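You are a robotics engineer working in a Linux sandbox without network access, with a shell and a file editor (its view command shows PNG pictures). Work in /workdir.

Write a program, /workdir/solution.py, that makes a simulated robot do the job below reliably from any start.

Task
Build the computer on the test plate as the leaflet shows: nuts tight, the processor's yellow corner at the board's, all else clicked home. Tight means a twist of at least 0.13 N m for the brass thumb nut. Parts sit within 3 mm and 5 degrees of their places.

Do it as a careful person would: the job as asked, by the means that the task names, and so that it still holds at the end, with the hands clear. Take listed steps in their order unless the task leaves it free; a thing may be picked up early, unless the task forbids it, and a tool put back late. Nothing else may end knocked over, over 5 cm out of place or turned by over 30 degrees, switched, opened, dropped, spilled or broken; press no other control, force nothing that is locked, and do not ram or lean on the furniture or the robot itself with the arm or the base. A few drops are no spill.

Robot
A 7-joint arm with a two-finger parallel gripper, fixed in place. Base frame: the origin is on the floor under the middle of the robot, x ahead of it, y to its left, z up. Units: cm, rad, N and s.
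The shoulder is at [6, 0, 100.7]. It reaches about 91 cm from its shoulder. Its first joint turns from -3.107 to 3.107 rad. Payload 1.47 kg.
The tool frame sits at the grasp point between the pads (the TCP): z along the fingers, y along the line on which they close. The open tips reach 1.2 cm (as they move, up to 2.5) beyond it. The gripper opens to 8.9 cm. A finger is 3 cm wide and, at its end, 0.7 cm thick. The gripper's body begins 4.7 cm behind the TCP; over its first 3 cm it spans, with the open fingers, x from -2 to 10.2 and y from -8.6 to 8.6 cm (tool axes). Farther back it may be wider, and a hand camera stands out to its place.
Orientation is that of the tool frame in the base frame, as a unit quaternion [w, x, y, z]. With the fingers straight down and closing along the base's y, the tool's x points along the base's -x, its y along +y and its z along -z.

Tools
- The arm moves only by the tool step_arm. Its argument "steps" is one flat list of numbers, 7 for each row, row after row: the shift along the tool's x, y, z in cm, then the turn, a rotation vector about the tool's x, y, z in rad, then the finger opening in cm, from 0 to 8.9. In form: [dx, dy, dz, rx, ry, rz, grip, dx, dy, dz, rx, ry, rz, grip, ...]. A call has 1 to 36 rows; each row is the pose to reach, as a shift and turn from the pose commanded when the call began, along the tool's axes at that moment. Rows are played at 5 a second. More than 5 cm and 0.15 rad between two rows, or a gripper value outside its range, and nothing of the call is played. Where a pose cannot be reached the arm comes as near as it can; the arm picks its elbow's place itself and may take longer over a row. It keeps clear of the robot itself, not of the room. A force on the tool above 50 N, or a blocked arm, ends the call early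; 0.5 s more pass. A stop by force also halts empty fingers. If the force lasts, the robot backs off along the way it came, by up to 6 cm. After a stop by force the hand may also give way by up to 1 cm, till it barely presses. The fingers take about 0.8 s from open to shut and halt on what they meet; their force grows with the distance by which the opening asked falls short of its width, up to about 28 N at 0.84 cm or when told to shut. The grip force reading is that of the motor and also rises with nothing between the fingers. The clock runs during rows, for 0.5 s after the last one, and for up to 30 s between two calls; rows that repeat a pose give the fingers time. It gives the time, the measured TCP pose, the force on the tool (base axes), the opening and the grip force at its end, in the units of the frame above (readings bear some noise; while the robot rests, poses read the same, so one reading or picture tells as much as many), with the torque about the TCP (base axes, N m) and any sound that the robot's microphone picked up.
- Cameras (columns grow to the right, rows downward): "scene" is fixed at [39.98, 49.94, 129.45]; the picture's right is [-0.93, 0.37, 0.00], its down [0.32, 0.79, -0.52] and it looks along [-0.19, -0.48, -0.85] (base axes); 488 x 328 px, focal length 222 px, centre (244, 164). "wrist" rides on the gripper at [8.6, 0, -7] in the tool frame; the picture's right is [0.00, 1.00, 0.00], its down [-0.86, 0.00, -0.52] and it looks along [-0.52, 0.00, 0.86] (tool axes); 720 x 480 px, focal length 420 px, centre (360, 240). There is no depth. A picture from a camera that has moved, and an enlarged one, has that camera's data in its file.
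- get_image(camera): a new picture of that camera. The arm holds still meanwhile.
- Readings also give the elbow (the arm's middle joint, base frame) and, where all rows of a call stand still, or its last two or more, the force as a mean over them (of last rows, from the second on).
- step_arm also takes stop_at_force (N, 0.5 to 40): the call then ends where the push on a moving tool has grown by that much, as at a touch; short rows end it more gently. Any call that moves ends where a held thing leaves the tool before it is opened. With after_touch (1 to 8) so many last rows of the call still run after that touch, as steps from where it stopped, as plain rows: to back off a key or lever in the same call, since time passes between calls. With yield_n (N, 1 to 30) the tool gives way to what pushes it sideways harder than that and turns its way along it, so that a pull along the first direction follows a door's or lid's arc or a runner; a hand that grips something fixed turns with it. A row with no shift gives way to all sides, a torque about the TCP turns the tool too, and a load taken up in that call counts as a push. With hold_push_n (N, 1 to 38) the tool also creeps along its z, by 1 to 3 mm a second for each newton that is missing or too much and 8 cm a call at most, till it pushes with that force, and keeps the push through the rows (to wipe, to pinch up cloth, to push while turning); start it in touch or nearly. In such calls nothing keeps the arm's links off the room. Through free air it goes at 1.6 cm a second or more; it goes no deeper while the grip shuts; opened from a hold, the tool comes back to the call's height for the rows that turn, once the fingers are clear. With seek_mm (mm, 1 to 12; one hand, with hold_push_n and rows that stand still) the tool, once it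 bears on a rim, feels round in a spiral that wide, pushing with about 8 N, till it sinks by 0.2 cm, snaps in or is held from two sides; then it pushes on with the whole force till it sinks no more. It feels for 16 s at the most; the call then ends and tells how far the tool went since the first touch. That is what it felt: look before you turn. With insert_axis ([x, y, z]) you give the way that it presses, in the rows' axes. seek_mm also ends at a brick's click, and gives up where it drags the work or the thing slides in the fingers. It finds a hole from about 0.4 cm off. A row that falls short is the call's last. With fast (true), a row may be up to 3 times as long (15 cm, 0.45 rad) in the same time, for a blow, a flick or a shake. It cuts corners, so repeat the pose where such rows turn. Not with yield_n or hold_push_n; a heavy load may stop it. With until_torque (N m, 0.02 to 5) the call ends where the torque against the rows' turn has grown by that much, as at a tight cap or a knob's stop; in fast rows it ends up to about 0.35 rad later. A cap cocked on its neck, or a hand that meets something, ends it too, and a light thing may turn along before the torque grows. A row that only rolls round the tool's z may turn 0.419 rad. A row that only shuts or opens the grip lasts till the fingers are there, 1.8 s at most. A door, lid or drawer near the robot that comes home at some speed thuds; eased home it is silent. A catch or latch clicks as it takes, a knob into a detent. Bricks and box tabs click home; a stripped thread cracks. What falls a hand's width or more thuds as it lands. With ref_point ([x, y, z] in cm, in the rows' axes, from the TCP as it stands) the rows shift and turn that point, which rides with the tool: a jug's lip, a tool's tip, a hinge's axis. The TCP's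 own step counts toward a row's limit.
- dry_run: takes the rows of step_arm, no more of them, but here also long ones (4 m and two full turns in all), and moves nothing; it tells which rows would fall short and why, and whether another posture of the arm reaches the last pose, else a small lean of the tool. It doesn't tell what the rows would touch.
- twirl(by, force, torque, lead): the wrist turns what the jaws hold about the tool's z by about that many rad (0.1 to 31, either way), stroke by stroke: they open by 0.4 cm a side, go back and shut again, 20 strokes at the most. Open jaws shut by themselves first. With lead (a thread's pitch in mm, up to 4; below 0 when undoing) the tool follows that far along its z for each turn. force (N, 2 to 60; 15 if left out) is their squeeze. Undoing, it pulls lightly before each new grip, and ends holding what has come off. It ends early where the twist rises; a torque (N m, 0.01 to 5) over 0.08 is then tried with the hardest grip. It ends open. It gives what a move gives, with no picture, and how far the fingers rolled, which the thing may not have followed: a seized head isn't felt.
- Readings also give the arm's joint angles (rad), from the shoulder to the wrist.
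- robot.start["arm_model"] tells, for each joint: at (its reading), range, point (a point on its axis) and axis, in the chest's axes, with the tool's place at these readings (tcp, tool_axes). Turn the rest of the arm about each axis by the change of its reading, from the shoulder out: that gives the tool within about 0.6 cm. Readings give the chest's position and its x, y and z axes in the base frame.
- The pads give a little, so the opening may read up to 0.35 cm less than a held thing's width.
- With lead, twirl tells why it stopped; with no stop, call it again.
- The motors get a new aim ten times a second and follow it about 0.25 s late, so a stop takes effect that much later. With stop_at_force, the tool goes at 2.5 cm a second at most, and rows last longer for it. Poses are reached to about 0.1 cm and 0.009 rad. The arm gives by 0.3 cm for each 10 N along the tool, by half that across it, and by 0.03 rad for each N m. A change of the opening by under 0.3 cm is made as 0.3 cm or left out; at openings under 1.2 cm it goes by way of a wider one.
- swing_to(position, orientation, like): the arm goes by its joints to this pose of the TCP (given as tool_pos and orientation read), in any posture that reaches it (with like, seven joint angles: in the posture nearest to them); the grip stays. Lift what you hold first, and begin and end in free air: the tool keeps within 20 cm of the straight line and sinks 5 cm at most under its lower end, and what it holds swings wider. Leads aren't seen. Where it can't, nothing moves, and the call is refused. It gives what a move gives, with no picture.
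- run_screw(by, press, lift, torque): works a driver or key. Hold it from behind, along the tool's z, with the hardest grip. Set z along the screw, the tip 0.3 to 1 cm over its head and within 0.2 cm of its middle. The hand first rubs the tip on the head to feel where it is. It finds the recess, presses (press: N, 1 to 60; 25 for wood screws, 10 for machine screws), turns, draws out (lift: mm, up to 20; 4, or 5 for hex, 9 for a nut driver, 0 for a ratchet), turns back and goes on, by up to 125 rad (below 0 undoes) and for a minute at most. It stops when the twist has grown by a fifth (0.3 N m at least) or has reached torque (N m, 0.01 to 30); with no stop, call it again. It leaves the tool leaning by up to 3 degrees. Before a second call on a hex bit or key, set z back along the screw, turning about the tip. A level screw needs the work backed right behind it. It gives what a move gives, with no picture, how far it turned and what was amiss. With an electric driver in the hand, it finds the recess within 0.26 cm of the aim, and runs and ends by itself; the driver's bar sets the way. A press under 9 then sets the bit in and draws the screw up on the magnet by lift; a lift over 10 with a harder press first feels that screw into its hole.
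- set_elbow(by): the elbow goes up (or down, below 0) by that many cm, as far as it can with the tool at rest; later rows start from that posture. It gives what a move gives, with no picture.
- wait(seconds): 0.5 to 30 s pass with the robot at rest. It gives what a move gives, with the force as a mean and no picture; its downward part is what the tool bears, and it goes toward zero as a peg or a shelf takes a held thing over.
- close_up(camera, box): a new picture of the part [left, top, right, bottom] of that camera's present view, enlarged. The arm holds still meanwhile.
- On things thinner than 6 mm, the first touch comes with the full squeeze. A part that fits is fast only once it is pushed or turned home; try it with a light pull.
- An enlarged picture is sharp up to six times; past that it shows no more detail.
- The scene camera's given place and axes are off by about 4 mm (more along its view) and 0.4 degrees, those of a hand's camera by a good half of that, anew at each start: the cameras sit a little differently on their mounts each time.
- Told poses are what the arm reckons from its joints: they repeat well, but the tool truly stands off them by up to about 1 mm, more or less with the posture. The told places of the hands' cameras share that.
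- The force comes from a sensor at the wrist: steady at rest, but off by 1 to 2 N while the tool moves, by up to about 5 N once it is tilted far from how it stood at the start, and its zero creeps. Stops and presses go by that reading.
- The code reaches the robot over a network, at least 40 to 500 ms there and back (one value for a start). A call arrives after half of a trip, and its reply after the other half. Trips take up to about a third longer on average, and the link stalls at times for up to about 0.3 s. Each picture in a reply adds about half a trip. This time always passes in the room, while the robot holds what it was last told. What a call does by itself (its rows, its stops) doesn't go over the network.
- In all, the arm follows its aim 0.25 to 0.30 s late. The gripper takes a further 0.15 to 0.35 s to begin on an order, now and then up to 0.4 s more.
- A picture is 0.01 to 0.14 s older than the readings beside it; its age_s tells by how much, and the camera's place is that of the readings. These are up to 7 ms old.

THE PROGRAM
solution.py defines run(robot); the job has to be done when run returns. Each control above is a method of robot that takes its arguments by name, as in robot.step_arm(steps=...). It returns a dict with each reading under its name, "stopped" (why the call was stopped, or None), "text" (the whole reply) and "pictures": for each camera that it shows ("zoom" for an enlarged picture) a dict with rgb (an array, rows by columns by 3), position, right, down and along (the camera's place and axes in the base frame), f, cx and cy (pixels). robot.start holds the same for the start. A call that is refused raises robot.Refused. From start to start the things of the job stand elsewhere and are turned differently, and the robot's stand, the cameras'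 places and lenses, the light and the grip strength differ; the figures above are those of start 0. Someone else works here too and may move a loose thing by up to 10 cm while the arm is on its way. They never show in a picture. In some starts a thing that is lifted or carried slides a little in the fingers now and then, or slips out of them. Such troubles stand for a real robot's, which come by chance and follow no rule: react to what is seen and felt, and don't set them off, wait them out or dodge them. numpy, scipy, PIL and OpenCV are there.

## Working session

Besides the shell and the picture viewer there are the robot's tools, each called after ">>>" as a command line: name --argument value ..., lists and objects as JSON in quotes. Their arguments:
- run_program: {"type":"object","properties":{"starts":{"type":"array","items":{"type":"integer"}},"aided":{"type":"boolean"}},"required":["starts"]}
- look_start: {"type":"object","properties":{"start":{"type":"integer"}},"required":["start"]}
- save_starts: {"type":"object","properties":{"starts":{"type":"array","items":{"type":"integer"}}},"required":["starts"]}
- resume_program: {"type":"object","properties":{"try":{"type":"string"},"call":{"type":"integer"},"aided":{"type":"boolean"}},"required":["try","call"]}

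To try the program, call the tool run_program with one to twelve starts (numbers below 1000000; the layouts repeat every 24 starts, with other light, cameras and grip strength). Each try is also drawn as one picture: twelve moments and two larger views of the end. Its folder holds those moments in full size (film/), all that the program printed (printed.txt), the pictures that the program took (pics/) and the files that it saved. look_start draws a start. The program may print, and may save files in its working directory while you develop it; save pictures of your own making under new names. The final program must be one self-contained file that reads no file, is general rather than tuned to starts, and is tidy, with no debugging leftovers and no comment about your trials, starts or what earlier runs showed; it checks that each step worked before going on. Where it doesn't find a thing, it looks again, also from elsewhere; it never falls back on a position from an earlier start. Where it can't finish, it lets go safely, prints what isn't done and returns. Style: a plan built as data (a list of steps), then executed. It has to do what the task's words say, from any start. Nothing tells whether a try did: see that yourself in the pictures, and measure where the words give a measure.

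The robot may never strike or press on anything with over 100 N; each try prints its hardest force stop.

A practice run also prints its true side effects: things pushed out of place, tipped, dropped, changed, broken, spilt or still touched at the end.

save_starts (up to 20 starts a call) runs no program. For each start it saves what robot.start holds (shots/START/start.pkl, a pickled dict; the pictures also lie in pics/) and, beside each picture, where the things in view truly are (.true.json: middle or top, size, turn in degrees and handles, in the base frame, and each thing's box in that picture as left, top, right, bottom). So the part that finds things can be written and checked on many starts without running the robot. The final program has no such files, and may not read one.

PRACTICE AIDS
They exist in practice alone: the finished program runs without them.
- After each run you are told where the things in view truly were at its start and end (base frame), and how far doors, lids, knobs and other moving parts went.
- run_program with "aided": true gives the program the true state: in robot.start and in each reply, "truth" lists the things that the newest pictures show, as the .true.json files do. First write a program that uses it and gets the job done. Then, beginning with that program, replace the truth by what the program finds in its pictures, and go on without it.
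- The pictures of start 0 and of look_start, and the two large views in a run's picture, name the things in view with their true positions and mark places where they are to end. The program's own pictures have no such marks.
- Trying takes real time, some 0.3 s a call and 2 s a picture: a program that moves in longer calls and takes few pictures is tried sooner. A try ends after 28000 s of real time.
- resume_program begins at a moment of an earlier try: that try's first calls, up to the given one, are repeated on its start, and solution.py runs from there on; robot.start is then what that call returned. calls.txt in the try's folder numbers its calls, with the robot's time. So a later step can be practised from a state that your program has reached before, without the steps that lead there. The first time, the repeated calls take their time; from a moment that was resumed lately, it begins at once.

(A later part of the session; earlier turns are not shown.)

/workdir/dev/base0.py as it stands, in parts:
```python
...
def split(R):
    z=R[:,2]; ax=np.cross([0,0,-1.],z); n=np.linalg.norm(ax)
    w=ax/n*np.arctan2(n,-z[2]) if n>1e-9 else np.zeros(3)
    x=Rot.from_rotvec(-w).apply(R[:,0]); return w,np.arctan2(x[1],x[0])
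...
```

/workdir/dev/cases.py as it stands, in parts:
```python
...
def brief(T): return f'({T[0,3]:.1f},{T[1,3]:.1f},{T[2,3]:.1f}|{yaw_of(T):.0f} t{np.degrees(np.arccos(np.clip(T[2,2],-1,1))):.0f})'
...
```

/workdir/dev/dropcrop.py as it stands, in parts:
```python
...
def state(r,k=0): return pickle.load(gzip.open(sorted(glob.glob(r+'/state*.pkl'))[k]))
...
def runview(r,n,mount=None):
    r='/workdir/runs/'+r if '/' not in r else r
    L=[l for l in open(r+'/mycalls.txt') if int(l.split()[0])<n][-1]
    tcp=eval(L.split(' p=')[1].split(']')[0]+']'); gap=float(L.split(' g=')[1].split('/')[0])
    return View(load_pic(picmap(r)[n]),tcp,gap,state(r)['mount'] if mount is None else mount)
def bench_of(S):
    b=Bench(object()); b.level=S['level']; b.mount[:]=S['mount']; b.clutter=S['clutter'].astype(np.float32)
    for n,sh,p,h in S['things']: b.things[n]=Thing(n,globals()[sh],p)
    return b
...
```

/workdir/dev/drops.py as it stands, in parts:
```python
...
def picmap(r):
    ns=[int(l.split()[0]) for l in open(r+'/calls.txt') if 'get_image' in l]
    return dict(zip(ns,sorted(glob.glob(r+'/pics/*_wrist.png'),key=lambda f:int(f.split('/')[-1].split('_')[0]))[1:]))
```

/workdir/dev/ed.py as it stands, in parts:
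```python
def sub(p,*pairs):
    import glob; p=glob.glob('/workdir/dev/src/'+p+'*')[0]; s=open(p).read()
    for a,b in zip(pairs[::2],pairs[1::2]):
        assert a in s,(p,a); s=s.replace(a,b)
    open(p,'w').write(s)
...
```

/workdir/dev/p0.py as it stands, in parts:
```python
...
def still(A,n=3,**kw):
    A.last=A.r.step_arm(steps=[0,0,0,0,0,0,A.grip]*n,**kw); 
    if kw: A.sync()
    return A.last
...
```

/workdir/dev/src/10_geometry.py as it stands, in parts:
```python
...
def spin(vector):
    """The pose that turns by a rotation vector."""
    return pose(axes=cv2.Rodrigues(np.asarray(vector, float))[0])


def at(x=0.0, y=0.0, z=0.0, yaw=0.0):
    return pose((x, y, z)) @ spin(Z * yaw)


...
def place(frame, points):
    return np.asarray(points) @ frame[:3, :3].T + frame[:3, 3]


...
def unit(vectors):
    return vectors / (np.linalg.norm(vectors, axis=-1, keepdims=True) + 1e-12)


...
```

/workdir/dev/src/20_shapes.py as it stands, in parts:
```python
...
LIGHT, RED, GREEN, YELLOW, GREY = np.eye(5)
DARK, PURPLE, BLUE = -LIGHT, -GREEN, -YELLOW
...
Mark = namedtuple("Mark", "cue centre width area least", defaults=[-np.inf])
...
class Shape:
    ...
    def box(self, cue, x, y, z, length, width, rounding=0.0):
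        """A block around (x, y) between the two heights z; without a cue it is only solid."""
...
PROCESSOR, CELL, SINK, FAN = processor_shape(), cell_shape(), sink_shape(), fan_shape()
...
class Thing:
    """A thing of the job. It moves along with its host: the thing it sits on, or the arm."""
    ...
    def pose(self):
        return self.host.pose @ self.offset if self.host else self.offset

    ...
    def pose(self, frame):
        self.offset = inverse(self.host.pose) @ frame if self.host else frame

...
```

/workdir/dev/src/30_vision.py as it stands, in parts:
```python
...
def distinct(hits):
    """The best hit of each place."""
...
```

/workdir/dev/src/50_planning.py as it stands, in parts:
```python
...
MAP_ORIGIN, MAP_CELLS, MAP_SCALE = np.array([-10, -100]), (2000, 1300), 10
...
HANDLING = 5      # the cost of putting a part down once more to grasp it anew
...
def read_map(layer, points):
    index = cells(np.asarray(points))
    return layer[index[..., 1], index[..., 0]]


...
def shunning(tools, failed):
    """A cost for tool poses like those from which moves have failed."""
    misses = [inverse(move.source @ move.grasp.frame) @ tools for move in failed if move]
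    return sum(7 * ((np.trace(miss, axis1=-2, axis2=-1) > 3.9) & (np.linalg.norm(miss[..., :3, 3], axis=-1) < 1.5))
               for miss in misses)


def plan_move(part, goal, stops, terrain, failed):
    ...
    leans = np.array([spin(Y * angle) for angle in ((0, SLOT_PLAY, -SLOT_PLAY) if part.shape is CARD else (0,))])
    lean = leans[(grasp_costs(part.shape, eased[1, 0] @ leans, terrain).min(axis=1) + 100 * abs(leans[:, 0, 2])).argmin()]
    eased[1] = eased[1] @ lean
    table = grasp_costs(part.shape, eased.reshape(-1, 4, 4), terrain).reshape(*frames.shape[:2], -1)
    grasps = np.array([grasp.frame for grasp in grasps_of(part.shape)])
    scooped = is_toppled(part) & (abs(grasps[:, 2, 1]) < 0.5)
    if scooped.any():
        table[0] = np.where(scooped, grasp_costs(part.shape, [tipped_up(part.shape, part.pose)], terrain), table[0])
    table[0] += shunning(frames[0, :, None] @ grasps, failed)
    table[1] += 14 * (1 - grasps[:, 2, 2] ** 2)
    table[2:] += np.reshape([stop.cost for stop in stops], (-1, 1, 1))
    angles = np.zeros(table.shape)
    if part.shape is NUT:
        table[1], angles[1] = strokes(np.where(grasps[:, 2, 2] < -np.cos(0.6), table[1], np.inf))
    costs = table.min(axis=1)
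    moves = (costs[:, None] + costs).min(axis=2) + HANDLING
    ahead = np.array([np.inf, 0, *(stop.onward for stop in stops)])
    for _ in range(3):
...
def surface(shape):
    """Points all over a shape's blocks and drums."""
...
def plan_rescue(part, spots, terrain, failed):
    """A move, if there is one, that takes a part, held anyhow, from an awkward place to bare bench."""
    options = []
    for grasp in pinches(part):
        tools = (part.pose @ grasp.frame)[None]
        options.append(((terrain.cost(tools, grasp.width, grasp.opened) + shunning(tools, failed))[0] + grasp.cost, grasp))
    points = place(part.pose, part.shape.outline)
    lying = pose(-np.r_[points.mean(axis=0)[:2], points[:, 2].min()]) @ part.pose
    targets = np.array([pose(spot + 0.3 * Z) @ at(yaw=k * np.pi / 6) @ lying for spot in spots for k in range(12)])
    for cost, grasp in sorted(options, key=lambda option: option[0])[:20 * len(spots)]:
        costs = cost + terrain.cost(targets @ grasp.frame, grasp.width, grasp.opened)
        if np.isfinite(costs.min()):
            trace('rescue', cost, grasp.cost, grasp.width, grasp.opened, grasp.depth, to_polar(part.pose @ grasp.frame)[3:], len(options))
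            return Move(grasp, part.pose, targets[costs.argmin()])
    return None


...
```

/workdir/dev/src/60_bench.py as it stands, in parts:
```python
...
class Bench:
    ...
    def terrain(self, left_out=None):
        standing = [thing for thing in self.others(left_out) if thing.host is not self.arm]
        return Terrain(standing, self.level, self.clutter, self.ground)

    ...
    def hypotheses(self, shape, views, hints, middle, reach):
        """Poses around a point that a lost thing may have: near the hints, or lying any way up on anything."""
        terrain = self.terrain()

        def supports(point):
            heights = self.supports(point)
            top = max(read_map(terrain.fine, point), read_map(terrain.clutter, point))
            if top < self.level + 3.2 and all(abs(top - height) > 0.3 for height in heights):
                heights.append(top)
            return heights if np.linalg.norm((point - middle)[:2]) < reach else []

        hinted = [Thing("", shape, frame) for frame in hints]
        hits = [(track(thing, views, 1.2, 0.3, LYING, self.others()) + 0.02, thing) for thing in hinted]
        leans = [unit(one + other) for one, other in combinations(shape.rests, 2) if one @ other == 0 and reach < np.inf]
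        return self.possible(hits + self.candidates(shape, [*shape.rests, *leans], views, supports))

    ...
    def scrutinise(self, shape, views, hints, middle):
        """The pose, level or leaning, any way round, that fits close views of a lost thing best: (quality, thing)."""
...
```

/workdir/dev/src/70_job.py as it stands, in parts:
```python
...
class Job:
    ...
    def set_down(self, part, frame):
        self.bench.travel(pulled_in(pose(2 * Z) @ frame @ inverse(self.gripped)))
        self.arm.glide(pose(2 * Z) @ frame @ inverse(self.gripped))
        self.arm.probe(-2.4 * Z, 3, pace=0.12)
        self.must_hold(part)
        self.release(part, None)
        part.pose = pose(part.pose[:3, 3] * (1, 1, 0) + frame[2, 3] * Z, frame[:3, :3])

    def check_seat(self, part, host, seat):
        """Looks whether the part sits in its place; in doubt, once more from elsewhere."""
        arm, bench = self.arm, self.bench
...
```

```bash
cd /workdir/dev; cat src/20_shapes.py | sed -n 1,135p
```

```text
# ------------------------------------------------------------------ models of the things

# A cue says how the inside of an outline differs from the outside, as weights of the
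# channels of a view: lightness, redness, greenness, yellowness and lack of colour.
LIGHT, RED, GREEN, YELLOW, GREY = np.eye(5)
DARK, PURPLE, BLUE = -LIGHT, -GREEN, -YELLOW
NOT_BLUE, NOT_GREEN, NOT_RED = YELLOW, -GREEN, -RED

# The patch of colour by which a thing is first noticed, and how strong that colour is at least.
Mark = namedtuple("Mark", "cue centre width area least", defaults=[-np.inf])
# A block of a part that the fingers may pinch across one axis, where along it, from which sides,
# by how much the opening may then read less than the block's width, and how far the fingers must be tilted.
Hold = namedtuple("Hold", "axis low high shifts cost sides slack least_tilt", defaults=[(0,), 0.0, (Z,), 0.4, 0])


class Shape:
    """Edge points for the camera, and solids for the hand to keep clear of."""

    def __init__(self, spacing, mark, holds=(), symmetry=1, rests=(Z,), feel=None):
        self.spacing, self.mark, self.holds = spacing, mark, holds
        self.other_marks = {}     # its marks when other directions than the usual one point up
        self.symmetry = symmetry  # how many turns about z leave it the same
        self.rests = rests        # its directions that can point up when it lies still, the usual one first
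        self.feel = feel          # a point on its top that a fingertip can touch or press
        self.edges = np.zeros((0, 21))
        self.solids = []  # the corners of its blocks and drums
        self.cores = []   # the limits of blocks just inside those

    def edge(self, start, end, face_a, face_b, inward, cue, rounding=0.0, count=None):
        """An edge is seen as an outline where just one of its two faces is in view."""
        count = count or max(2, round(np.linalg.norm(end - start) / self.spacing))
        rows = [np.r_[start + (end - start) * share, unit(end - start), face_a, face_b, inward, cue, rounding]
                for share in 0.1 + 0.8 * (np.arange(count) + 0.5) / count]
        self.edges = np.vstack([self.edges, rows])

    def face(self, cue, points, normal=Z, count=None):
        points = np.array(points, float)
        for start, end in zip(points, np.roll(points, -1, axis=0)):
            inward = unit(np.cross(normal, end - start))
            inward *= np.sign(inward @ (points.mean(axis=0) - start))
            self.edge(start, end, normal, np.zeros(3), inward, cue, count=count)

    def patch(self, cue, x, y, z, length, width, normal=Z):
        signs = [(-1, -1), (1, -1), (1, 1), (-1, 1)]
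        self.face(cue, [(x + i * length / 2, y + j * width / 2, z) for i, j in signs], normal)

    def disc(self, cue, x, y, z, radius, count=12, normal=Z):
        ring = np.arange(count) * 2 * np.pi / count
        outer = radius / np.cos(np.pi / count)
        self.face(cue, [(x + outer * np.cos(a), y + outer * np.sin(a), z) for a in ring], normal, count=1)

    def box(self, cue, x, y, z, length, width, rounding=0.0):
        """A block around (x, y) between the two heights z; without a cue it is only solid."""
        limits = np.array([(x - length / 2, y - width / 2, z[0]), (x + length / 2, y + width / 2, z[1])])
        self.solids.append(corners(*limits))
        self.cores.append(limits + [[0.03 + rounding], [-0.03 - rounding]])
        if cue is None:
            return
        for along, i, j in product(range(3), (0, 1), (0, 1)):
            first, second = (along + 1) % 3, (along + 2) % 3
            start, end = limits.copy()
            start[first] = end[first] = limits[i, first]
            start[second] = end[second] = limits[j, second]
            face_a, face_b = np.eye(3)[first] * (2 * i - 1), np.eye(3)[second] * (2 * j - 1)
            self.edge(start, end, face_a, face_b, -face_a - face_b, cue, rounding)

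    def drum(self, cue, x, y, z, radius, count=16):
        half = np.pi / count
        ring = [np.array([np.cos(a), np.sin(a), 0]) for a in np.arange(2 * count + 1) * half]
        self.solids.append(np.array([(x, y, height) + radius * out for out in ring[::2] for height in z]))
        self.cores.append(np.array([(x - 0.69 * radius, y - 0.69 * radius, z[0] + 0.03),
                                    (x + 0.69 * radius, y + 0.69 * radius, z[1] - 0.03)]))
        if cue is None:
            return
        for before, out, after in zip(ring[::2], ring[1::2], ring[2::2]):
            foot, head = [(x, y, height) + radius * out for height in z]
            self.edge(foot, head, before, after, -out, cue)
            for rim, cap in ((foot, -Z), (head, Z)):
                along = 0.01 * np.cross(Z, out)
                self.edge(rim - along, rim + along, out, cap, -out - cap, cue, count=1)

    def include(self, other, frame):
        edges = other.edges.copy()
        edges[:, :15] = (edges[:, :15].reshape(-1, 5, 3) @ frame[:3, :3].T).reshape(-1, 15)
        edges[:, :3] += frame[:3, 3]
        self.edges = np.vstack([self.edges, edges])
        self.cores += [np.sort(place(frame, core), axis=0) for core in other.cores]

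    @property
    def outline(self):
        return np.vstack(self.solids)

    @property
    def hulls(self):
        return [(solid.min(axis=0), solid.max(axis=0)) for solid in self.solids]

    @property
    def radius(self):
        return np.linalg.norm(self.outline - self.mark.centre, axis=1).max()

    def variants(self, frame):
        """All poses that look the same as this one."""
        return [frame @ at(yaw=2 * np.pi * k / self.symmetry) for k in range(self.symmetry)]

    def resting(self, up):
        """The pose in which it lies on z = 0 with this direction of its own pointing up."""
        turn = spin(unit(np.cross(up, Z) + 1e-6 * X) * np.arccos(up @ Z))
        return at(z=-place(turn, self.outline)[:, 2].min()) @ turn


STUDS = [(9.5, 8.5), (-9.5, 8.5), (9.5, -8.5), (-9.5, -8.5)]
PLATE_TOP, STUD_TOP, BOARD_LEVEL, HOLDER_TOP, REST_LEVEL = 0.8, 3.0, 2.16, 0.8, 2.66
ROUND = 24


def plate_shape():
    shape = Shape(1.2, Mark(YELLOW, (0, 9.4, PLATE_TOP), 1.6, 19, 0.45), feel=(0, 0, PLATE_TOP))
    shape.box(NOT_BLUE, 0, 0, (0, PLATE_TOP), 23, 21, rounding=0.1)
    for _ in range(3):
        shape.patch(YELLOW, 0, 9.4, PLATE_TOP, 12, 1.6)
    for x, y in STUDS:
        shape.drum(YELLOW, x, y, (PLATE_TOP, 2.0), 0.42, count=8)
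        shape.drum(YELLOW, x, y, (2.0, STUD_TOP - 0.1), 0.2, count=8)
    return shape


def board_shape():
    """Its origin lies in the middle of its upper face."""
    holds = [Hold(1, (-2, -7.19, 0.04), (2, -3.91, 0.62))]
    shape = Shape(0.9, Mark(GREEN, (0, 0, 0), 16, 330), holds)
    shape.box(GREEN, 0, 0, (-0.16, 0), 21, 19)
    for x, y in STUDS:
        shape.disc(LIGHT, x, y, 0, 0.56, count=16)
    capacitors = ([(x, 6.3) for x in range(-2, 4)] + [(-5, 3.4 + 0.9 * k) for k in range(4)]
```

```bash
cd /workdir/dev; awk '/^\[1170 /{f=1} f{print; n++} n>42{exit}' /workdir/runs/059_start141/log.txt | cut -c1-230; grep -n "def sink_shape" -A18 src/20_shapes.py; grep -n "def dongle_shape" -A16 src/20_shapes.py;  grep -n "def memory_shape" -A18 src/20_shapes.py; grep -n "^def detect" -A42 src/30_vision.py
```

```text
[1170 2351] STATE 1170 11
[1174 2355] refit dongle 0.907
[1174 2355]    see refit dongle (73.61,0.93,74.84|-91.6 t0.0)  true-est=[ 0.09  0.07 -0.04] yaw=-91.0 tilt=0
[1174 2355] plan dongle to 0 cost 0.474 1.058 ahead 0.000 direct 1.532
[1174 2355] move [67.43  0.01 80.18 -0.01 -0.14 -0.04] [72.61  0.39 82.07 -0.05 -0.13 -0.39] 1.700 True 0.000 False
[1177 2360] refit dongle 0.914
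[1177 2360]    see refit dongle (73.65,0.95,74.84|-92.4 t0.1)  true-est=[ 0.05  0.05 -0.04] yaw=-91.0 tilt=0
[1181 2366] grip 1.710 1.700 [0.01 0.02 0.03] [ 1.4  -0.07  1.  ]
[1182 2368] lift False [ 1.4 -0.1  0.7]
[1187 2377] TROUBLE dongle DROPPED
[1188 2377]    see trouble dongle (61.21,18.28,79.52|-89.9 t2.5)  true-est=[-0.05 -9.5  -5.72] yaw=-92.0 tilt=108
[1193 2382] refit motherboard 0.796
[1193 2382]    see refit motherboard (68.41,33.93,76.30|-89.6 t0.1)  true-est=[ 0.09  0.07 -0.11] yaw=-90.0 tilt=0
[1193 2382] LOST dongle
[1215 2444] scrutinised [(0.83, '(63.18,8.54,76.56|-90.8 t107.0)'), (0.83, '(63.18,8.54,76.56|-90.8 t107.0)'), (0.83, '(63.18,8.54,76.56|-90.6 t107.0)')]
[1215 2444]    see found  (63.18,8.54,76.56|-90.8 t107.0) 
[1216 2444]    see FOUND dongle (63.18,8.54,76.56|-90.8 t107.0)  true-est=[ 0.03  0.09 -0.05] yaw=-92.0 tilt=108
[1216 2444] rescue 2.276 2.222 1.700 2.700 0.900 [ 0.06 -0.01 -0.17] 2498
[1216 2444] move [55.66  0.15 78.25  0.06 -0.01 -0.17] [48.61  0.46 77.73  0.06  0.    0.05] 1.700 False 0 False
[1220 2460] refit dongle 0.895
[1220 2460]    see refit dongle (63.22,8.57,76.57|-90.7 t107.0)  true-est=[-0.01  0.06 -0.05] yaw=-92.0 tilt=108
[1224 2467] grip 1.710 1.700 [ 0.02 -0.04  0.01] [1.29 0.31 1.28]
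[1225 2469] lift False [1.3 0.1 0.7]
[1237 2489] refit motherboard 0.790
[1237 2489]    see refit motherboard (68.41,33.92,76.30|-89.6 t0.1)  true-est=[ 0.09  0.08 -0.11] yaw=-90.0 tilt=0
[1240 2492] refit dongle 0.921
[1240 2492]    see refit dongle (51.41,22.86,76.04|-59.5 t107.0)  true-est=[ 0.04  0.03 -1.02] yaw=-61.0 tilt=90
[1240 2492] rescue 1.164 1.111 1.700 2.700 1.800 [0.06 0.   0.07] 2498
[1240 2492] move [48.68  0.46 76.82  0.06  0.    0.07] [48.61  0.46 76.83  0.06  0.    0.07] 1.700 False 0 False
[1243 2499] refit dongle 0.735
[1243 2499]    see refit dongle (51.60,22.94,76.04|-59.9 t107.0)  true-est=[-0.15 -0.07 -1.02] yaw=-61.0 tilt=90
[1247 2506] grip 1.710 1.700 [ 0.04 -0.   -0.02] [1.28 0.36 1.05]
[1248 2508] lift False [1.4 0.  1. ]
[1258 2524] refit motherboard 0.800
[1258 2524]    see refit motherboard (68.42,33.92,76.30|-89.6 t0.1)  true-est=[ 0.07  0.08 -0.11] yaw=-90.0 tilt=0
[1261 2528] refit dongle 0.886
[1261 2528]    see refit dongle (51.06,22.78,76.04|-57.8 t107.0)  true-est=[ 0.05 -0.04 -1.02] yaw=-59.0 tilt=90
[1261 2528] rescue 1.164 1.111 1.700 2.700 1.800 [0.06 0.01 0.1 ] 2498
[1261 2528] move [48.34  0.46 76.83  0.06  0.01  0.1 ] [48.61  0.46 76.83  0.06  0.01  0.1 ] 1.700 False 0 False
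[1264 2534] refit dongle 0.644
[1264 2534]    see refit dongle (51.26,22.88,76.04|-58.6 t107.0)  true-est=[-0.12 -0.16 -1.02] yaw=-59.0 tilt=90
[1268 2541] grip 1.710 1.700 [-0.02 -0.01 -0.02] [1.54 0.27 1.16]
[1269 2543] lift False [1.6 0.5 0.9]
209:def sink_shape():
210-    holds = [Hold(axis, (-2.8, -2.8, 1.4), (2.8, 2.8, 3.0), cost=cost) for axis, cost in ((1, 0), (0, 1))]
211-    shape = Shape(0.45, Mark(NOT_BLUE, (0, 0, 2.6), 5.6, 38), holds, symmetry=2, feel=(0, 0, 3))
212-    shape.box(None, 0, 0, (0, 2.55), 5.2, 5.2)
213-    shape.box(GREY + DARK / 2, 0, 0, (2.55, 3.0), 5.6, 5.6, rounding=0.05)
214-    for y in (-2.55, 2.55):
215-        shape.edge(np.array([-2.5, y, 3]), np.array([2.5, y, 3]), Z, 0 * Z, -Y * np.sign(y), LIGHT)
216-    for x in (-3.5, 3.5):
217-        shape.box(GREY + DARK / 2, x, 0, (0, 0.39), 1.6, 1.4, rounding=0.03)
218-    return shape
219-
220-
221-def fan_shape():
222-    holds = [Hold(1, (-2.5, -2.5, 0.5), (2.5, 2.5, 1.5))]
223-    shape = Shape(0.5, Mark(LIGHT, (0, 0, 1.4), 1.7, 2.3), holds, symmetry=4, feel=(0, 0, 1.5))
224-    shape.box(GREY + DARK / 2, 0, 0, (0, 1.5), 5, 5, rounding=0.05)
225-    shape.disc(LIGHT, 0, 0, 1.49, 0.84, count=30)
226-    return shape
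227-
244:def dongle_shape():
245-    holds = [Hold(axis, (-0.85, -0.45, 2.5), (0.85, 0.45, 4.2), cost=cost, sides=(Z, X, Y))
246-             for axis, cost in ((1, 0), (0, 0.5))]
247-    shape = Shape(0.2, Mark(PURPLE, (0, 0, 2.9), 1.4, 3.2), holds, rests=(Z, X, Y), feel=(0, 0, 4.2))
248-    shape.box(PURPLE, 0, 0, (1.2, 4.2), 1.7, 0.9, rounding=0.2)
249-    shape.spacing = 0.6
250-    shape.box(GREY + LIGHT, 0, 0, (0, 1.2), 1.2, 0.45)
251-    return shape
252-
253-
254-def module_shape():
255-    holds = [Hold(0, (-0.59, -1.5, 1.9), (0.59, 1.5, 3.6)),
256-             Hold(1, (-0.59, -2.3, 2.2), (0.59, 2.3, 3.6), shifts=(0, -0.4, 0.4), cost=0.5, sides=(X, Z)),
257-             Hold(1, (-0.6, -2.62, 0.92), (0.6, 2.62, 1.59), cost=1, sides=(X, Z, -Z)),
258-             Hold(2, (-0.46, -1.5, 0), (0.46, 1.5, 3.6), cost=1, sides=(X,))]
259-    shape = Shape(0.35, Mark(YELLOW, (0, 0, 2.6), 2, 9.5, 0.45), holds, symmetry=2, rests=(X, Z, -Z), feel=(0, 0, 3.6))
260-    shape.box(LIGHT, 0, 0, (0, 0.92), 0.93, 5.0, rounding=0.03)
229:def memory_shape():
230-    holds = [Hold(1, (-1.5, -0.3, 1.6), (1.5, 0.3, 3.2), shifts=(0, -2, 2)),
231-             Hold(1, (-1.5, -0.3, 2.25), (1.5, 0.3, 3.2), cost=3),
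232-             Hold(2, (-1.5, -0.3, 0), (1.5, 0.3, 3.2), shifts=(0, -2, 2, -4, 4), sides=(Y, -Y), slack=1)]
233-    shape = Shape(0.6, Mark(RED, (0, 0, 2.4), 1.0, 16, 0.2), holds, rests=(Z, Y, -Y), feel=(0, 0, 3.2))
234-    shape.box(None, 0, 0, (0, 3.1), 13.3, 0.13)
235-    shape.box(RED, 0, 0, (0.75, 3.2), 12.7, 0.6, rounding=0.05)
236-    shape.face(NOT_RED, [(-5.6, -0.3, 1.3), (-0.7, -0.3, 1.3), (-0.7, -0.3, 2.6), (-5.6, -0.3, 2.6)], -Y)
237-    for side, (z, inward) in product((Y, -Y), ((0.02, Z), (0.42, -Z))):
238-        shape.edge(0.07 * side + (-6.5, 0, z), 0.07 * side + (6.5, 0, z), side, 0 * X, inward, YELLOW + LIGHT / 2, count=8)
239-    for x in (-6.35, 6.35):
240-        shape.edge(np.array([x, -0.25, 3.18]), np.array([x, 0.25, 3.18]), Z, 0 * X, -X * np.sign(x), RED, count=4)
241-    return shape
242-
243-
244-def dongle_shape():
245-    holds = [Hold(axis, (-0.85, -0.45, 2.5), (0.85, 0.45, 4.2), cost=cost, sides=(Z, X, Y))
246-             for axis, cost in ((1, 0), (0, 0.5))]
247-    shape = Shape(0.2, Mark(PURPLE, (0, 0, 2.9), 1.4, 3.2), holds, rests=(Z, X, Y), feel=(0, 0, 4.2))
283:def detect(shape, up, views, level, levels, others, doubt):
284-    """All places where the views may show this shape with this side up, as (quality, thing).
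285-
286-    levels(point) are the heights of what a thing there might lie on; level is a typical one."""
287-    step, rest, guesses = coarse_step(shape), shape.resting(up), []
288-    mark = shape.other_marks.get(tuple(up), shape.mark)
289-    centre = place(rest, mark.centre)
290-    for view in views:
291-        for blob in view.blobs(mark, level + centre[2]):
292-            for height in levels(blob):
293-                point = view.on_level(view.project(blob)[0], height + centre[2])
294-                guesses.append(sweep(shape, pose(point - centre) @ rest, [view], 4 * step, np.pi, step))
295-    found = []
296-    for score, frame in best_first(guesses):
297-        if score < 0.2 or len(found) == 16:
298-            break
299-        if not any(np.less(apart(frame, twin.pose), (0.6, 0.4)).all() for _, twin in found):
300-            thing = Thing("", shape, frame)
301-            found.append((track(thing, [view for view in views if view.shows(thing)], 2 * step, 0.1, doubt, others), thing))
302-    return found
303-
304-
305-def best_first(hits):
306-    return sorted(hits, key=lambda hit: -hit[0])
307-
308-
309-def distinct(hits):
310-    """The best hit of each place."""
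311-    kept = []
312-    for quality, thing in best_first(hits):
313-        if all(np.linalg.norm(thing.centre - other.centre) > thing.shape.mark.width for _, other in kept):
314-            kept.append((quality, thing))
315-    return kept
316-
317-
318-def is_new(thing, known):
319-    alike = (CELL, FAN) if thing.shape is CELL else (thing.shape,)  # the fan's hub looks like the cell
320-    return all(np.linalg.norm(other.centre - thing.centre) > 1.5 for other in known if other.shape in alike)
321-
322-
323-def by_print(thing, views):
324-    """Of the two poses in which a lying part has the same outline, the one that its upper face bears out."""
325-    sign, where, swing, least, axis = PRINTS[thing.shape]
```

```bash
cd /workdir/dev; grep -n "other_marks" src/*; sed -n 1,110p src/30_vision.py; cat t_sc.py; cat ed.py
```

```text
src/20_shapes.py:22:        self.other_marks = {}     # its marks when other directions than the usual one point up
src/20_shapes.py:183:    shape.other_marks[0, 0, -1] = Mark(GREEN + LIGHT / 2, (0, 0, 0), 3.7, 14)
src/20_shapes.py:274:    shape.other_marks[1, 0, 0] = Mark(DARK, (0.92, 0, 3.5), 3.8, 23)
src/30_vision.py:288:    mark = shape.other_marks.get(tuple(up), shape.mark)

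# ------------------------------------------------------------------ the hand

PAD = 1.45  # half the width of a finger
CAMERA = pose((8.53, 0, -7.03), np.array([[0, 1, 0], [-0.8558, 0, -0.5173], [-0.5173, 0, 0.8558]]).T)


def tip_reach(gap):
    """How far beyond the TCP the fingertips are at this opening."""
    return np.interp(gap, [0, 1.2, 2, 3, 4, 5.5, 7, 8.9], [2.42, 2.51, 2.51, 2.47, 2.38, 2.18, 1.83, 1.19])


def finger_blocks(gap, opened=None):
    """The blocks that the fingers fill, or sweep between two openings, in the tool's frame."""
    tip, outer = tip_reach(gap), (opened or gap) / 2
    sections = [(PAD, 0.73, 0, 1.85), (PAD, 1.3, 1.85, 3.9), (1.1, 2.2, 3.9, 5.5), (1.1, 3.6, 5.5, 7.2)]
    return [((-half, side * gap / 2, tip - end), (half, side * (outer + thickness), tip - start))
            for half, thickness, start, end in sections for side in (-1, 1)]


# ------------------------------------------------------------------ vision

# How firmly a pose is known before a fit: cm along, then rad about, three axes.
LYING = (2, 2, 0.02, 0.002, 0.002, 0.3)
LEANING = (2, 2, 0.4, 0.15, 0.15, 0.3)
FREE_HEIGHT = (2, 2, 3, 0.002, 0.002, 0.3)


class View:
    """One wrist picture. All views share the error of the camera's mount."""

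    def __init__(self, picture, tcp, gap, mount):
        axes = Rotation.from_matrix(np.transpose([picture["right"], picture["down"], picture["along"]])).as_matrix()
        self.tool = pose(tcp, axes @ CAMERA[:3, :3].T)
        self.told, self.mount = self.tool @ CAMERA, mount
        self.f, self.middle = picture["f"], np.array([picture["cx"], picture["cy"]]) - 0.5
        self.rgb, self.layers = picture["rgb"], {}
        self.smooth = np.float16(cv2.GaussianBlur(self.rgb.astype(np.float32), (0, 0), 0.7))
        self.clear = np.pad(np.ones(np.subtract(self.rgb.shape[:2], 8), np.uint8), 4)
        for block in finger_blocks(gap):
            outline = cv2.convexHull(self.project(place(self.tool, corners(*block)))[0].astype(np.int32))
            cv2.fillConvexPoly(self.clear, outline, 0)
            cv2.polylines(self.clear, [outline], True, 0, 8)

    @property
    def camera(self):
        return self.told @ self.mount

    def project(self, points):
        local = place(inverse(self.camera), points)
        depth = np.maximum(local[..., 2], 0.5)
        return self.f * local[..., :2] / depth[..., None] + self.middle, depth

    def on_level(self, pixel, level):
        camera = self.camera
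        ray = camera[:3, :3] @ np.r_[(pixel - self.middle) / self.f, 1]
        return camera[:3, 3] + ray * (level - camera[2, 3]) / min(ray[2], -0.05)

    def index(self, pixels):
        """Row and column of the nearest pixels; the picture's border is never clear."""
        rounded = np.clip(np.rint(pixels), 0, np.subtract(self.clear.shape[::-1], 1)).astype(int)
        return rounded[..., 1], rounded[..., 0]

    def shows(self, thing):
        return self.clear[self.index(self.project(place(thing.pose, thing.shape.outline))[0])].any()

    def channels(self, blur=0.7):
        """The channels that cues refer to, blurred by so many pixels; much blurred ones at half the size."""
        if blur not in self.layers:
            stride = 1 + (blur > 2)
            red, green, blue = cv2.split(cv2.GaussianBlur(self.rgb.astype(np.float32), (0, 0), blur)[::stride, ::stride])
            total = red + green + blue + 30
            hues = [2 * (red - green) / total, 2 * (2 * green - red - blue) / total,
                    1.5 * (red + green - 2 * blue) / total]
            self.layers[blur] = np.float16(cv2.merge([0.45 * np.log(total), *hues, -np.hypot(hues[1], hues[2])]))
        return self.layers[blur]

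    def values(self, pixels, blur):
        """The channels at these pixels, blurred by about so much, and whether the pixels are in the clear."""
        layer = self.channels(0.7 * 2 ** max(0, round(np.log2(blur / 0.7))))
        (rows, columns), stride = self.index(pixels), round(len(self.clear) / len(layer))
        return np.float32(layer[rows // stride, columns // stride]), self.clear[rows, columns]

    def outline(self, shape, frame, others=(), limit=None):
        """The shape's outline from here: points, pixels, inward normals in the picture, cues."""
        eye = self.camera[:3, 3]
        edges = shape.edges
        sight = place(inverse(frame), eye) - edges[:, :3]
        first, second = ((edges[:, k:k + 3] * unit(sight)).sum(1) for k in (6, 9))
        keep = np.where(edges[:, 9:12].any(axis=1), (first > 0) != (second > 0), first > 0.35)
        edges, sight = edges[keep], sight[keep]
        if limit and len(edges) > limit:
            chosen = np.linspace(0, len(edges) - 1, limit).astype(int)
            edges, sight = edges[chosen], sight[chosen]
        across = unit(np.cross(edges[:, 3:6], sight))
        across *= np.sign((across * edges[:, 12:15]).sum(1, keepdims=True))
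        points = place(frame, edges[:, :3] + edges[:, 20:] * (edges[:, 12:15] - across))
        pixels = self.project(points)[0]
        along = unit(self.project(points + 0.01 * edges[:, 3:6] @ frame[:3, :3].T)[0] - pixels)
        normals = along[:, ::-1] * (1, -1)
        inner = self.project(points + 0.01 * across @ frame[:3, :3].T)[0] - pixels
        normals *= np.sign((inner * normals).sum(1, keepdims=True))
        seen = ~hidden(points, eye, shape.cores, frame)
        for other in others:
            seen[seen] = ~hidden(points[seen], eye, other.shape.hulls, other.pose)
        return points[seen], pixels[seen], normals[seen], edges[seen, 15:20]

    def match(self, thing, others, reach):
        """Looks for each outline point's edge within reach: first by its cue, then finely by colour."""
        outline = self.outline(thing.shape, thing.pose, others)
from cases import *
for i,C in enumerate(c for r in sys.argv[1].split(',') for c in cases(r) if (not sys.argv[3:] and 8<c['tilt']<175 and abs(c['tilt']-90)>3) or c['id'] in sys.argv[3:] or sys.argv[3:]==['all']):
    if i%2!=int(sys.argv[2]): continue
    b,part,V=setup(C); t0=time.time()
    H=b.scrutinise(part.shape,V,[],C['c']+C['err'])
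    if not H: print(C['id'],part.name[:12],C['tilt'],'NONE'); continue
    q,g=H[0]; part.pose=by_print(g,V) if g.shape in PRINTS else g.pose
    t=np.degrees(np.arccos(np.clip(part.pose[2,2],-1,1)))
    if abs(t-C['tilt'])>6 or q<.6: print(C['id'],part.name[:13],'q%.2f t%.0f/%.0f'%(q,t,C['tilt']),'%.0fs'%(time.time()-t0),flush=True)
    else: print('.',end='',flush=True)
def sub(p,*pairs):
    import glob; p=glob.glob('/workdir/dev/src/'+p+'*')[0]; s=open(p).read()
    for a,b in zip(pairs[::2],pairs[1::2]):
        assert a in s,(p,a); s=s.replace(a,b)
    open(p,'w').write(s)
def between(p,a,b,new):
    import glob; p=glob.glob('/workdir/dev/src/'+p+'*')[0]; s=open(p).read()
    i=s.index(a); j=s.index(b,i) if b else len(s); open(p,'w').write(s[:i]+new+s[j:])
```

```bash
cd /workdir/dev; grep -n "def blobs" -A32 src/30_vision.py; cat cases.py; cat t_k.py; ls /workdir/runs/059_start137 | head -5;  awk '/^\[418 /{f=1} f{print; n++} n>32{exit}' /workdir/runs/059_start137/log.txt | cut -c1-200
```

```text
131:    def blobs(self, mark, level):
132-        """Points at this height where the picture has a patch of about the mark's colour and size."""
133-        scale = self.f / (self.camera[2, 3] - level)
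134-        shrink = max(1.0, mark.width * scale / 8)
135-        layer = np.float32(self.channels()) @ np.float32(mark.cue)
136-        layer = cv2.resize(np.where(self.clear, layer, np.percentile(layer, 25)), None, fx=1 / shrink, fy=1 / shrink,
137-                           interpolation=cv2.INTER_AREA)
138-        width = mark.width * scale / shrink
139-        contrast = cv2.GaussianBlur(layer, (0, 0), width / 6) - cv2.GaussianBlur(layer, (0, 0), width * 1.2)
140-        found = []
141-        for threshold in (0.4, 0.2, 0.1):
142-            patches = (contrast > threshold) & (layer > mark.least)
143-            _, _, stats, centres = cv2.connectedComponentsWithStats(patches.astype(np.uint8))
144-            for area, centre in zip(stats[1:, 4] * (shrink / scale) ** 2, (centres[1:] + 0.5) * shrink - 0.5):
145-                point = self.on_level(centre, level)
146-                if (0.3 < area / mark.area < 2.5 and self.clear[self.index(centre)]
147-                        and all(np.linalg.norm(point - other) > mark.width / 3 for other in found)):
148-                    found.append(point)
149-        return found
150-
151-
152-def sampled(layer, pixels):
153-    """The layer's values between its pixels."""
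154-    pixels = np.clip(pixels, 0, np.subtract(layer.shape[1::-1], 1.001))
155-    (x, y), (right, down) = np.moveaxis(pixels.astype(int), -1, 0), np.moveaxis(pixels % 1, -1, 0)[..., None]
156-    return ((layer[y, x] * (1 - right) + layer[y, x + 1] * right) * (1 - down)
157-            + (layer[y + 1, x] * (1 - right) + layer[y + 1, x + 1] * right) * down)
158-
159-
160-def hidden(points, eye, blocks, frame):
161-    """Which points these blocks, given by their limits in a frame, hide from the eye."""
162-    back = inverse(frame)
163-    local = place(back, points)[:, None, None]
"""lost-part cases from run logs: the three close views before each FOUND, with the truth"""
from dropcrop import *
import re,lib
def brief(T): return f'({T[0,3]:.1f},{T[1,3]:.1f},{T[2,3]:.1f}|{yaw_of(T):.0f} t{np.degrees(np.arccos(np.clip(T[2,2],-1,1))):.0f})'
lib.brief=brief
def cases(run,key=''):
    for r in sorted(glob.glob(f'/workdir/runs/{run}*')):
        seen=[]; L=open(r+'/log.txt').read().splitlines(); k=-1
        for i,l in enumerate(L):
            if '] STATE' in l: k+=1
            m=re.search(r'\[(\d+) .*see FOUND (.*) \((.*)\|.*true-est=\[(.*)\] yaw=(.*) tilt=(.*)',l)
            if m and key in m[2]:
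                t=(m[2],m[5],m[6])
                if any(t[0]==s[0] and abs(float(t[1])-float(s[1]))<3 and abs(float(t[2])-float(s[2]))<3 for s in seen): continue
                seen.append(t); c=np.array(eval(m[3]))
                fl=[x for x in L[max(0,i-30):i] if 'see found' in x]
                n=int(min(fl,key=lambda x:np.linalg.norm(np.array(eval(re.search(r'\((.*)\|',x)[1]))-c))[1:].split()[0])
                yield dict(r=r,k=k,n=n,name=m[2],c=c,yaw=float(m[5]),tilt=float(m[6]),err=np.array(m[4].split(),float),id=f'{r[-3:]}:{n}')
def setup(C):
    S=state(C['r'],C['k']); b=bench_of(S); b.ground=np.unpackbits(S['ground']).reshape(MAP_CELLS)>0
    for n,t in b.things.items():
        if t.pose[2,3]>b.level+6 and n!=C['name']: b.fallen[n]=[]
    part=b.things[C['name']]; b.fallen[part.name]=[part.pose]
    V=[runview(C['r'],n) for n in sorted(picmap(C['r'])) if n<=C['n']][-3:] if 0 else [runview(C['r'],n) for n in [n for n in sorted(picmap(C['r'])) if n<=C['n']][-3:]]
    return b,part,V
if __name__=='__main__':
    ims=[]
    for C in cases('055_','memory'):
        if C['id'] in sys.argv[1:] or len(sys.argv)==1:
            b,part,V=setup(C); print(C['id'],C['tilt'],end='; '); ims.append(crop(V[1],C['c'],7.5,360))
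    out(ims[:8],4)
from cases import *
ims=[]
def tr(*a):
    if a[0]=='scrutinised': print(a[1])
lib.trace=tr
for C in cases(sys.argv[1]):
    if C['id'] in sys.argv[2:]:
        b,part,V=setup(C); print(C['id'],C['tilt'],C['c']+C['err'],b.level)
        H=b.scrutinise(part.shape,V,[],C['c']+C['err'])
        for v in V:
            if H: v.rgb=overlay(v,[H[0][1]],b.others())
            ims.append(crop(v,C['c'],max(2,part.shape.radius*1.1),400))
out(ims,3)
calls.txt
film
film.png
log.txt
mycalls.txt
[418 776] confirm motherboard 0.916 [-0.02  0.02  0.02]
[418 776]    see confirm motherboard (47.98,33.03,76.26|-96.6 t0.2)  true-est=[ 0.02 -0.12 -0.06] yaw=-96.0 tilt=0
[418 776] refit coin cell 1.000
[418 776]    see refit coin cell (46.01,27.21,76.64|-171.2 t0.2)  true-est=[-0.01 -0.11 -0.  ] yaw=38.0 tilt=0
[418 776] SEATED coin cell 1.000 [-0.  0.  0.] [ 0.   -0.    0.01] 1
[418 776] STATE 418 7
[422 781] refit heat sink 0.488
[422 781]    see refit heat sink (32.10,13.18,73.97|59.5 t0.0)  true-est=[-0.11  0.02  0.03] yaw=-122.0 tilt=0
[422 781] LOST heat sink
[444 814] scrutinised [(0.66, '(31.98,13.22,73.94|58.3 t0.0)'), (0.65, '(31.98,13.22,73.89|58.2 t0.0)'), (0.65, '(31.98,13.22,73.89|58.2 t0.0)')]
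[444 814]    see found  (31.98,13.22,73.94|58.3 t0.0) 
[445 814]    see FOUND heat sink (31.98,13.22,73.98|58.3 t0.0)  true-est=[ 0.02 -0.02  0.02] yaw=-122.0 tilt=0
[445 814] plan heat sink to 0 cost 0.243 0.763 ahead 0.000 direct 1.007
[445 814] move [29.29  0.47 77.75 -0.09  0.15  0.54] [54.62  0.64 80.83 -0.13  0.12  0.82] 5.600 True 0.000 False
[448 821] refit heat sink 0.774
[448 821]    see refit heat sink (31.95,13.19,73.97|58.2 t0.0)  true-est=[0.05 0.01 0.03] yaw=-122.0 tilt=0
[452 828] grip 5.610 5.600 [ 0.01 -0.01 -0.05] [-1.88 -0.42 -0.62]
[453 830] lift False [-1.6 -0.4 -2. ]
[459 840] TROUBLE heat sink DROPPED
[460 840]    see trouble heat sink (48.97,31.71,81.22|83.2 t2.0)  true-est=[-0.19  0.34 -4.32] yaw=-97.0 tilt=0
[466 847] refit motherboard 0.831
[466 847]    see refit motherboard (47.96,33.04,76.26|-96.7 t0.2)  true-est=[ 0.04 -0.14 -0.06] yaw=-96.0 tilt=0
[466 847] LOST heat sink
[486 873] scrutinised [(0.11, '(51.30,8.21,74.80|87.0 t0.0)'), (0.07, '(51.31,8.21,74.89|87.0 t0.0)')]
[486 873]    see found  (51.30,8.21,74.80|87.0 t0.0) 
[495 887] scrutinised [(0.31, '(49.74,31.91,78.65|81.5 t27.1)'), (0.23, '(47.73,32.19,81.23|82.5 t2.0)'), (0.22, '(47.75,32.16,81.10|82.5 t2.0)')]
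[495 887]    see found  (49.74,31.91,78.65|81.5 t27.1) 
[517 920] scrutinised [(0.27, '(48.96,34.30,81.22|82.8 t2.0)'), (0.23, '(48.97,34.31,81.20|82.8 t2.0)'), (0.22, '(48.31,34.15,81.65|83.0 t12.3)')]
[517 920]    see found  (48.96,34.30,81.22|82.8 t2.0) 
[528 937] scrutinised [(0.05, '(30.14,14.99,73.98|69.0 t0.0)'), (-0.0, '(30.27,14.99,74.06|66.0 t0.0)')]
[528 937]    see found  (30.14,14.99,73.98|69.0 t0.0) 
[564 984] scrutinised [(0.29, '(48.24,31.89,81.21|82.7 t2.0)'), (0.27, '(48.50,31.96,81.10|82.4 t14.3)'), (0.25, '(48.25,31.89,81.24|82.6 t2.0)')]
[564 984]    see found  (48.24,31.89,81.21|82.7 t2.0) 
```

```bash
cd /workdir/dev; cat > e1.py <<'EOF'
from ed import *
sub('50','''    table[0] += shunning(frames[0, :, None] @ grasps, failed)
''','''    table += shunning(frames[:, :, None] @ grasps, failed)
''','''    points = place(part.pose, part.shape.outline)
    lying = pose(-np.r_[points.mean(axis=0)[:2], points[:, 2].min()]) @ part.pose
    targets = np.array([pose(spot + 0.3 * Z) @ at(yaw=k * np.pi / 6) @ lying for spot in spots for k in range(12)])
    for cost, grasp in sorted(options, key=lambda option: option[0])[:20 * len(spots)]:
        costs = cost + terrain.cost(targets @ grasp.frame, grasp.width, grasp.opened)
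''','''    rests = [part.pose[:3, :3] @ (up * side) for up in part.shape.rests for side in (1, -1) if side > 0 or not up[2]]
    up, targets = max(rests, key=lambda direction: direction[2]), []
    for angle in (np.arccos(np.clip(up[2], 0.87, 1)), 0):
        frame = spin(unit(np.cross(up, Z) + 1e-6 * X) * angle) @ part.pose
        points = place(frame, part.shape.outline)
        lying = pose(-np.r_[points.mean(axis=0)[:2], points[:, 2].min()]) @ frame
        targets += [pose(spot + 0.3 * Z) @ at(yaw=k * np.pi / 6) @ lying for spot in spots for k in range(12)]
    for cost, grasp in sorted(options, key=lambda option: option[0])[:20 * len(spots)]:
        costs = (cost + terrain.cost(np.array(targets) @ grasp.frame, grasp.width, grasp.opened)
                 + np.repeat([0, HANDLING], len(targets) / 2))
'''.replace('len(targets) / 2','len(targets) // 2'),
'''    """A move, if there is one, that takes a part, held anyhow, from an awkward place to bare bench."""''',
'''    """A move, if there is one, that takes a part, held anyhow, from an awkward place to bare bench.

    Where the hand can, it turns the part toward the nearest way in which it lies still."""''')
sub('70','''        part.pose = pose(part.pose[:3, 3] * (1, 1, 0) + frame[2, 3] * Z, frame[:3, :3])
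''','''        part.pose = pose(part.pose[:3, 3] * (1, 1, 0) + frame[2, 3] * Z, frame[:3, :3])
        if abs(part.shape.rests @ frame[2, :3]).max() < 0.995:
            self.bench.fallen[part.name] = [part.pose]
''')
sub('60','''        hinted = [Thing("", shape, frame) for frame in hints]
''','''        def landed(frame):
            points = place(frame, surface(shape)[::7])
            return pose(min((read_map(terrain.fine, points) - points[:, 2]).max(), 0) * Z) @ frame

        hinted = [Thing("", shape, frame) for frame in [*hints, *map(landed, hints)]]
''')
sub('30','''    mark = shape.other_marks.get(tuple(up), shape.mark)
    centre = place(rest, mark.centre)
    for view in views:
''','''    for mark, view in product(shape.marks.get(tuple(up), [shape.mark]), views):
        centre = place(rest, mark.centre)
''')
sub('20','''        self.other_marks = {}     # its marks when other directions than the usual one point up''',
'''        self.marks = {}           # other or further marks, for a direction that points up''',
'''shape.other_marks[0, 0, -1] = Mark(GREEN + LIGHT / 2, (0, 0, 0), 3.7, 14)''','''shape.marks[0, 0, -1] = [Mark(GREEN + LIGHT / 2, (0, 0, 0), 3.7, 14)]''',
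'''shape.other_marks[1, 0, 0] = Mark(DARK, (0.92, 0, 3.5), 3.8, 23)''','''shape.marks[1, 0, 0] = [Mark(DARK, (0.92, 0, 3.5), 3.8, 23)]''',
'''    shape.box(None, 0, 0, (0, 2.55), 5.2, 5.2)
''','''    shape.marks[0, 0, 1] = [shape.mark, shape.mark._replace(cue=GREY)]
    shape.box(None, 0, 0, (0, 2.55), 5.2, 5.2)
''')
EOF
python3 e1.py; cat lib.py | head -20; cat build.py; grep -n "rests=" src/20_shapes.py; grep -n "LOST heat\|see found\|TROUBLE heat\|trouble heat" /workdir/runs/059_start143/log.txt | awk -F'[][ ]' '$2>1589 && $2<1700' | head -12
```

```text
"""loads src/*.py into one namespace for offline tests"""
import glob,sys,time
from data import *
for f in sorted(glob.glob('/workdir/dev/'+__import__('os').environ.get('SRC','src')+'/*.py')): exec(compile(open(f).read(),f,'exec'))
def trace(*a,**k): pass
def show(*a,**k): pass
exec(open('/workdir/dev/overlay.py').read())
def V0(p,m,gap=0):
    ax=np.array([p['right'],p['down'],p['along']]).T
    return View(p,np.array(p['position'])-ax@CAMERA[:3,:3].T@CAMERA[:3,3],gap,m)
"""build.py final | dev [extra.py] [resume=RUN:CALL]"""
import sys,glob,re
src=''.join(open(f).read() for f in sorted(glob.glob('/workdir/dev/src/*.py')))
if sys.argv[1]=='final':
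    out=''.join(l for l in src.splitlines(True) if not re.match(r'\s*(trace|show|keep)\(',l))
else:
    out=src+open('/workdir/dev/overlay.py').read()+'CALL0=0\n'+open('/workdir/dev/wrap.py').read()
    for a in sys.argv[2:]:
        if a.startswith('resume='):
            run,call=a[7:].split(':'); d=f'/workdir/runs/{run}'
            out+=f'CALL0={call}\nSTATE="{d}/state{int(call):04d}.pkl"\ndef main(robot):\n    job=Job(robot); job.carry_out(restore(job,STATE))\n'
        else: out+=open('/workdir/dev/'+a).read()
compile(out,'s','exec'); open('/workdir/solution.py','w').write(out); print(len(out.splitlines()),'lines')
20:    def __init__(self, spacing, mark, holds=(), symmetry=1, rests=(Z,), feel=None):
169:    shape = Shape(0.3, Mark(YELLOW, (0, 0, 1.6), 1.8, 3.2, 0.25), holds, symmetry=ROUND, rests=(Z, X, -Z))
182:    shape = Shape(0.35, Mark(LIGHT, (0, 0, 0.43), 3.2, 10.5), holds, rests=(Z, -Z), feel=(0, 0, 0.43))
194:    shape = Shape(0.3, Mark(LIGHT, (0, 0, 0.16), 2, 3.1), holds, symmetry=ROUND, rests=(Z, -Z, X), feel=(0, 0, 0.32))
234:    shape = Shape(0.6, Mark(RED, (0, 0, 2.4), 1.0, 16, 0.2), holds, rests=(Z, Y, -Y), feel=(0, 0, 3.2))
248:    shape = Shape(0.2, Mark(PURPLE, (0, 0, 2.9), 1.4, 3.2), holds, rests=(Z, X, Y), feel=(0, 0, 4.2))
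260:    shape = Shape(0.35, Mark(YELLOW, (0, 0, 2.6), 2, 9.5, 0.45), holds, symmetry=2, rests=(X, Z, -Z), feel=(0, 0, 3.6))
274:    shape = Shape(0.5, Mark(BLUE, (0, 0, 3.3), 5, 40), holds, rests=(Z, X, -X), feel=(0, 0, 5.8))
484:[1605 2705] TROUBLE heat sink DROPPED
485:[1606 2705]    see trouble heat sink (51.37,41.38,82.80|-83.7 t0.4)  true-est=[ 0.02  0.43 -5.3 ] yaw=100.0 tilt=11
488:[1611 2711] LOST heat sink
490:[1637 2751]    see found  (50.24,41.75,82.81|-80.8 t0.4) 
492:[1647 2767]    see found  (38.72,15.87,73.99|-118.5 t0.0) 
494:[1671 2806]    see found  (50.70,42.21,82.80|-78.6 t0.4) 
496:[1681 2821]    see found  (77.30,50.55,73.98|-32.0 t0.0) 
```

```bash
cd /workdir/dev; cat > t_sink.py <<'EOF'
from cases import *
for r,n0,c in (('137',466,(48.97,31.71,81.22,83.2)),('143',1611,(51.37,41.38,82.8,-83.7))):
    r='/workdir/runs/059_start'+r
    k=sum('] STATE' in l and int(l[1:].split()[0])<=n0 for l in open(r+'/log.txt'))-1
    S=state(r,k); b=bench_of(S); b.ground=np.unpackbits(S['ground']).reshape(MAP_CELLS)>0
    part=b.things['heat sink']; b.fallen[part.name]=[]
    ns=[n for n in sorted(picmap(r)) if n>n0][:12]; print(ns)
    for grp in (ns[:3],):
      V=[runview(r,n) for n in grp]
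      for hints in ([at(*c[:3],yaw=np.radians(c[3]))],[]):
        t0=time.time()
        H=distinct(b.hypotheses(SINK,V,hints,np.array(c[:3]),24))[:3]
        print([(round(float(q),2),brief(t.pose)) for q,t in H],time.time()-t0)
        H=b.scrutinise(SINK,V,[H[0][1].pose],H[0][1].centre); print('  ',[(round(float(q),2),brief(t.pose)) for q,t in H])
EOF
python3 t_sink.py
```

```text
[469, 472, 475, 478, 482, 486, 489, 492, 495, 499, 503, 507]
[(0.61, '(48.8,32.0,77.0|83 t0)'), (0.32, '(52.3,13.7,74.0|-12 t0)')] 4.9446494579315186
   [(0.64, '(48.8,32.0,77.0|83 t0)')]
[(0.61, '(48.8,32.0,77.0|83 t0)'), (0.32, '(52.3,13.7,74.0|-12 t0)')] 4.480473756790161
   [(0.64, '(48.8,32.0,77.0|83 t0)')]
[1614, 1619, 1624, 1627, 1632, 1637, 1640, 1643, 1647, 1651, 1655, 1659]
[(0.38, '(51.5,41.4,78.0|-80 t0)')] 5.056100368499756
   [(0.62, '(51.4,41.4,77.3|-80 t13)')]
[(0.36, '(51.3,42.1,77.1|-80 t0)')] 4.713011026382446
   [(0.62, '(51.4,41.4,77.3|-80 t13)')]
```

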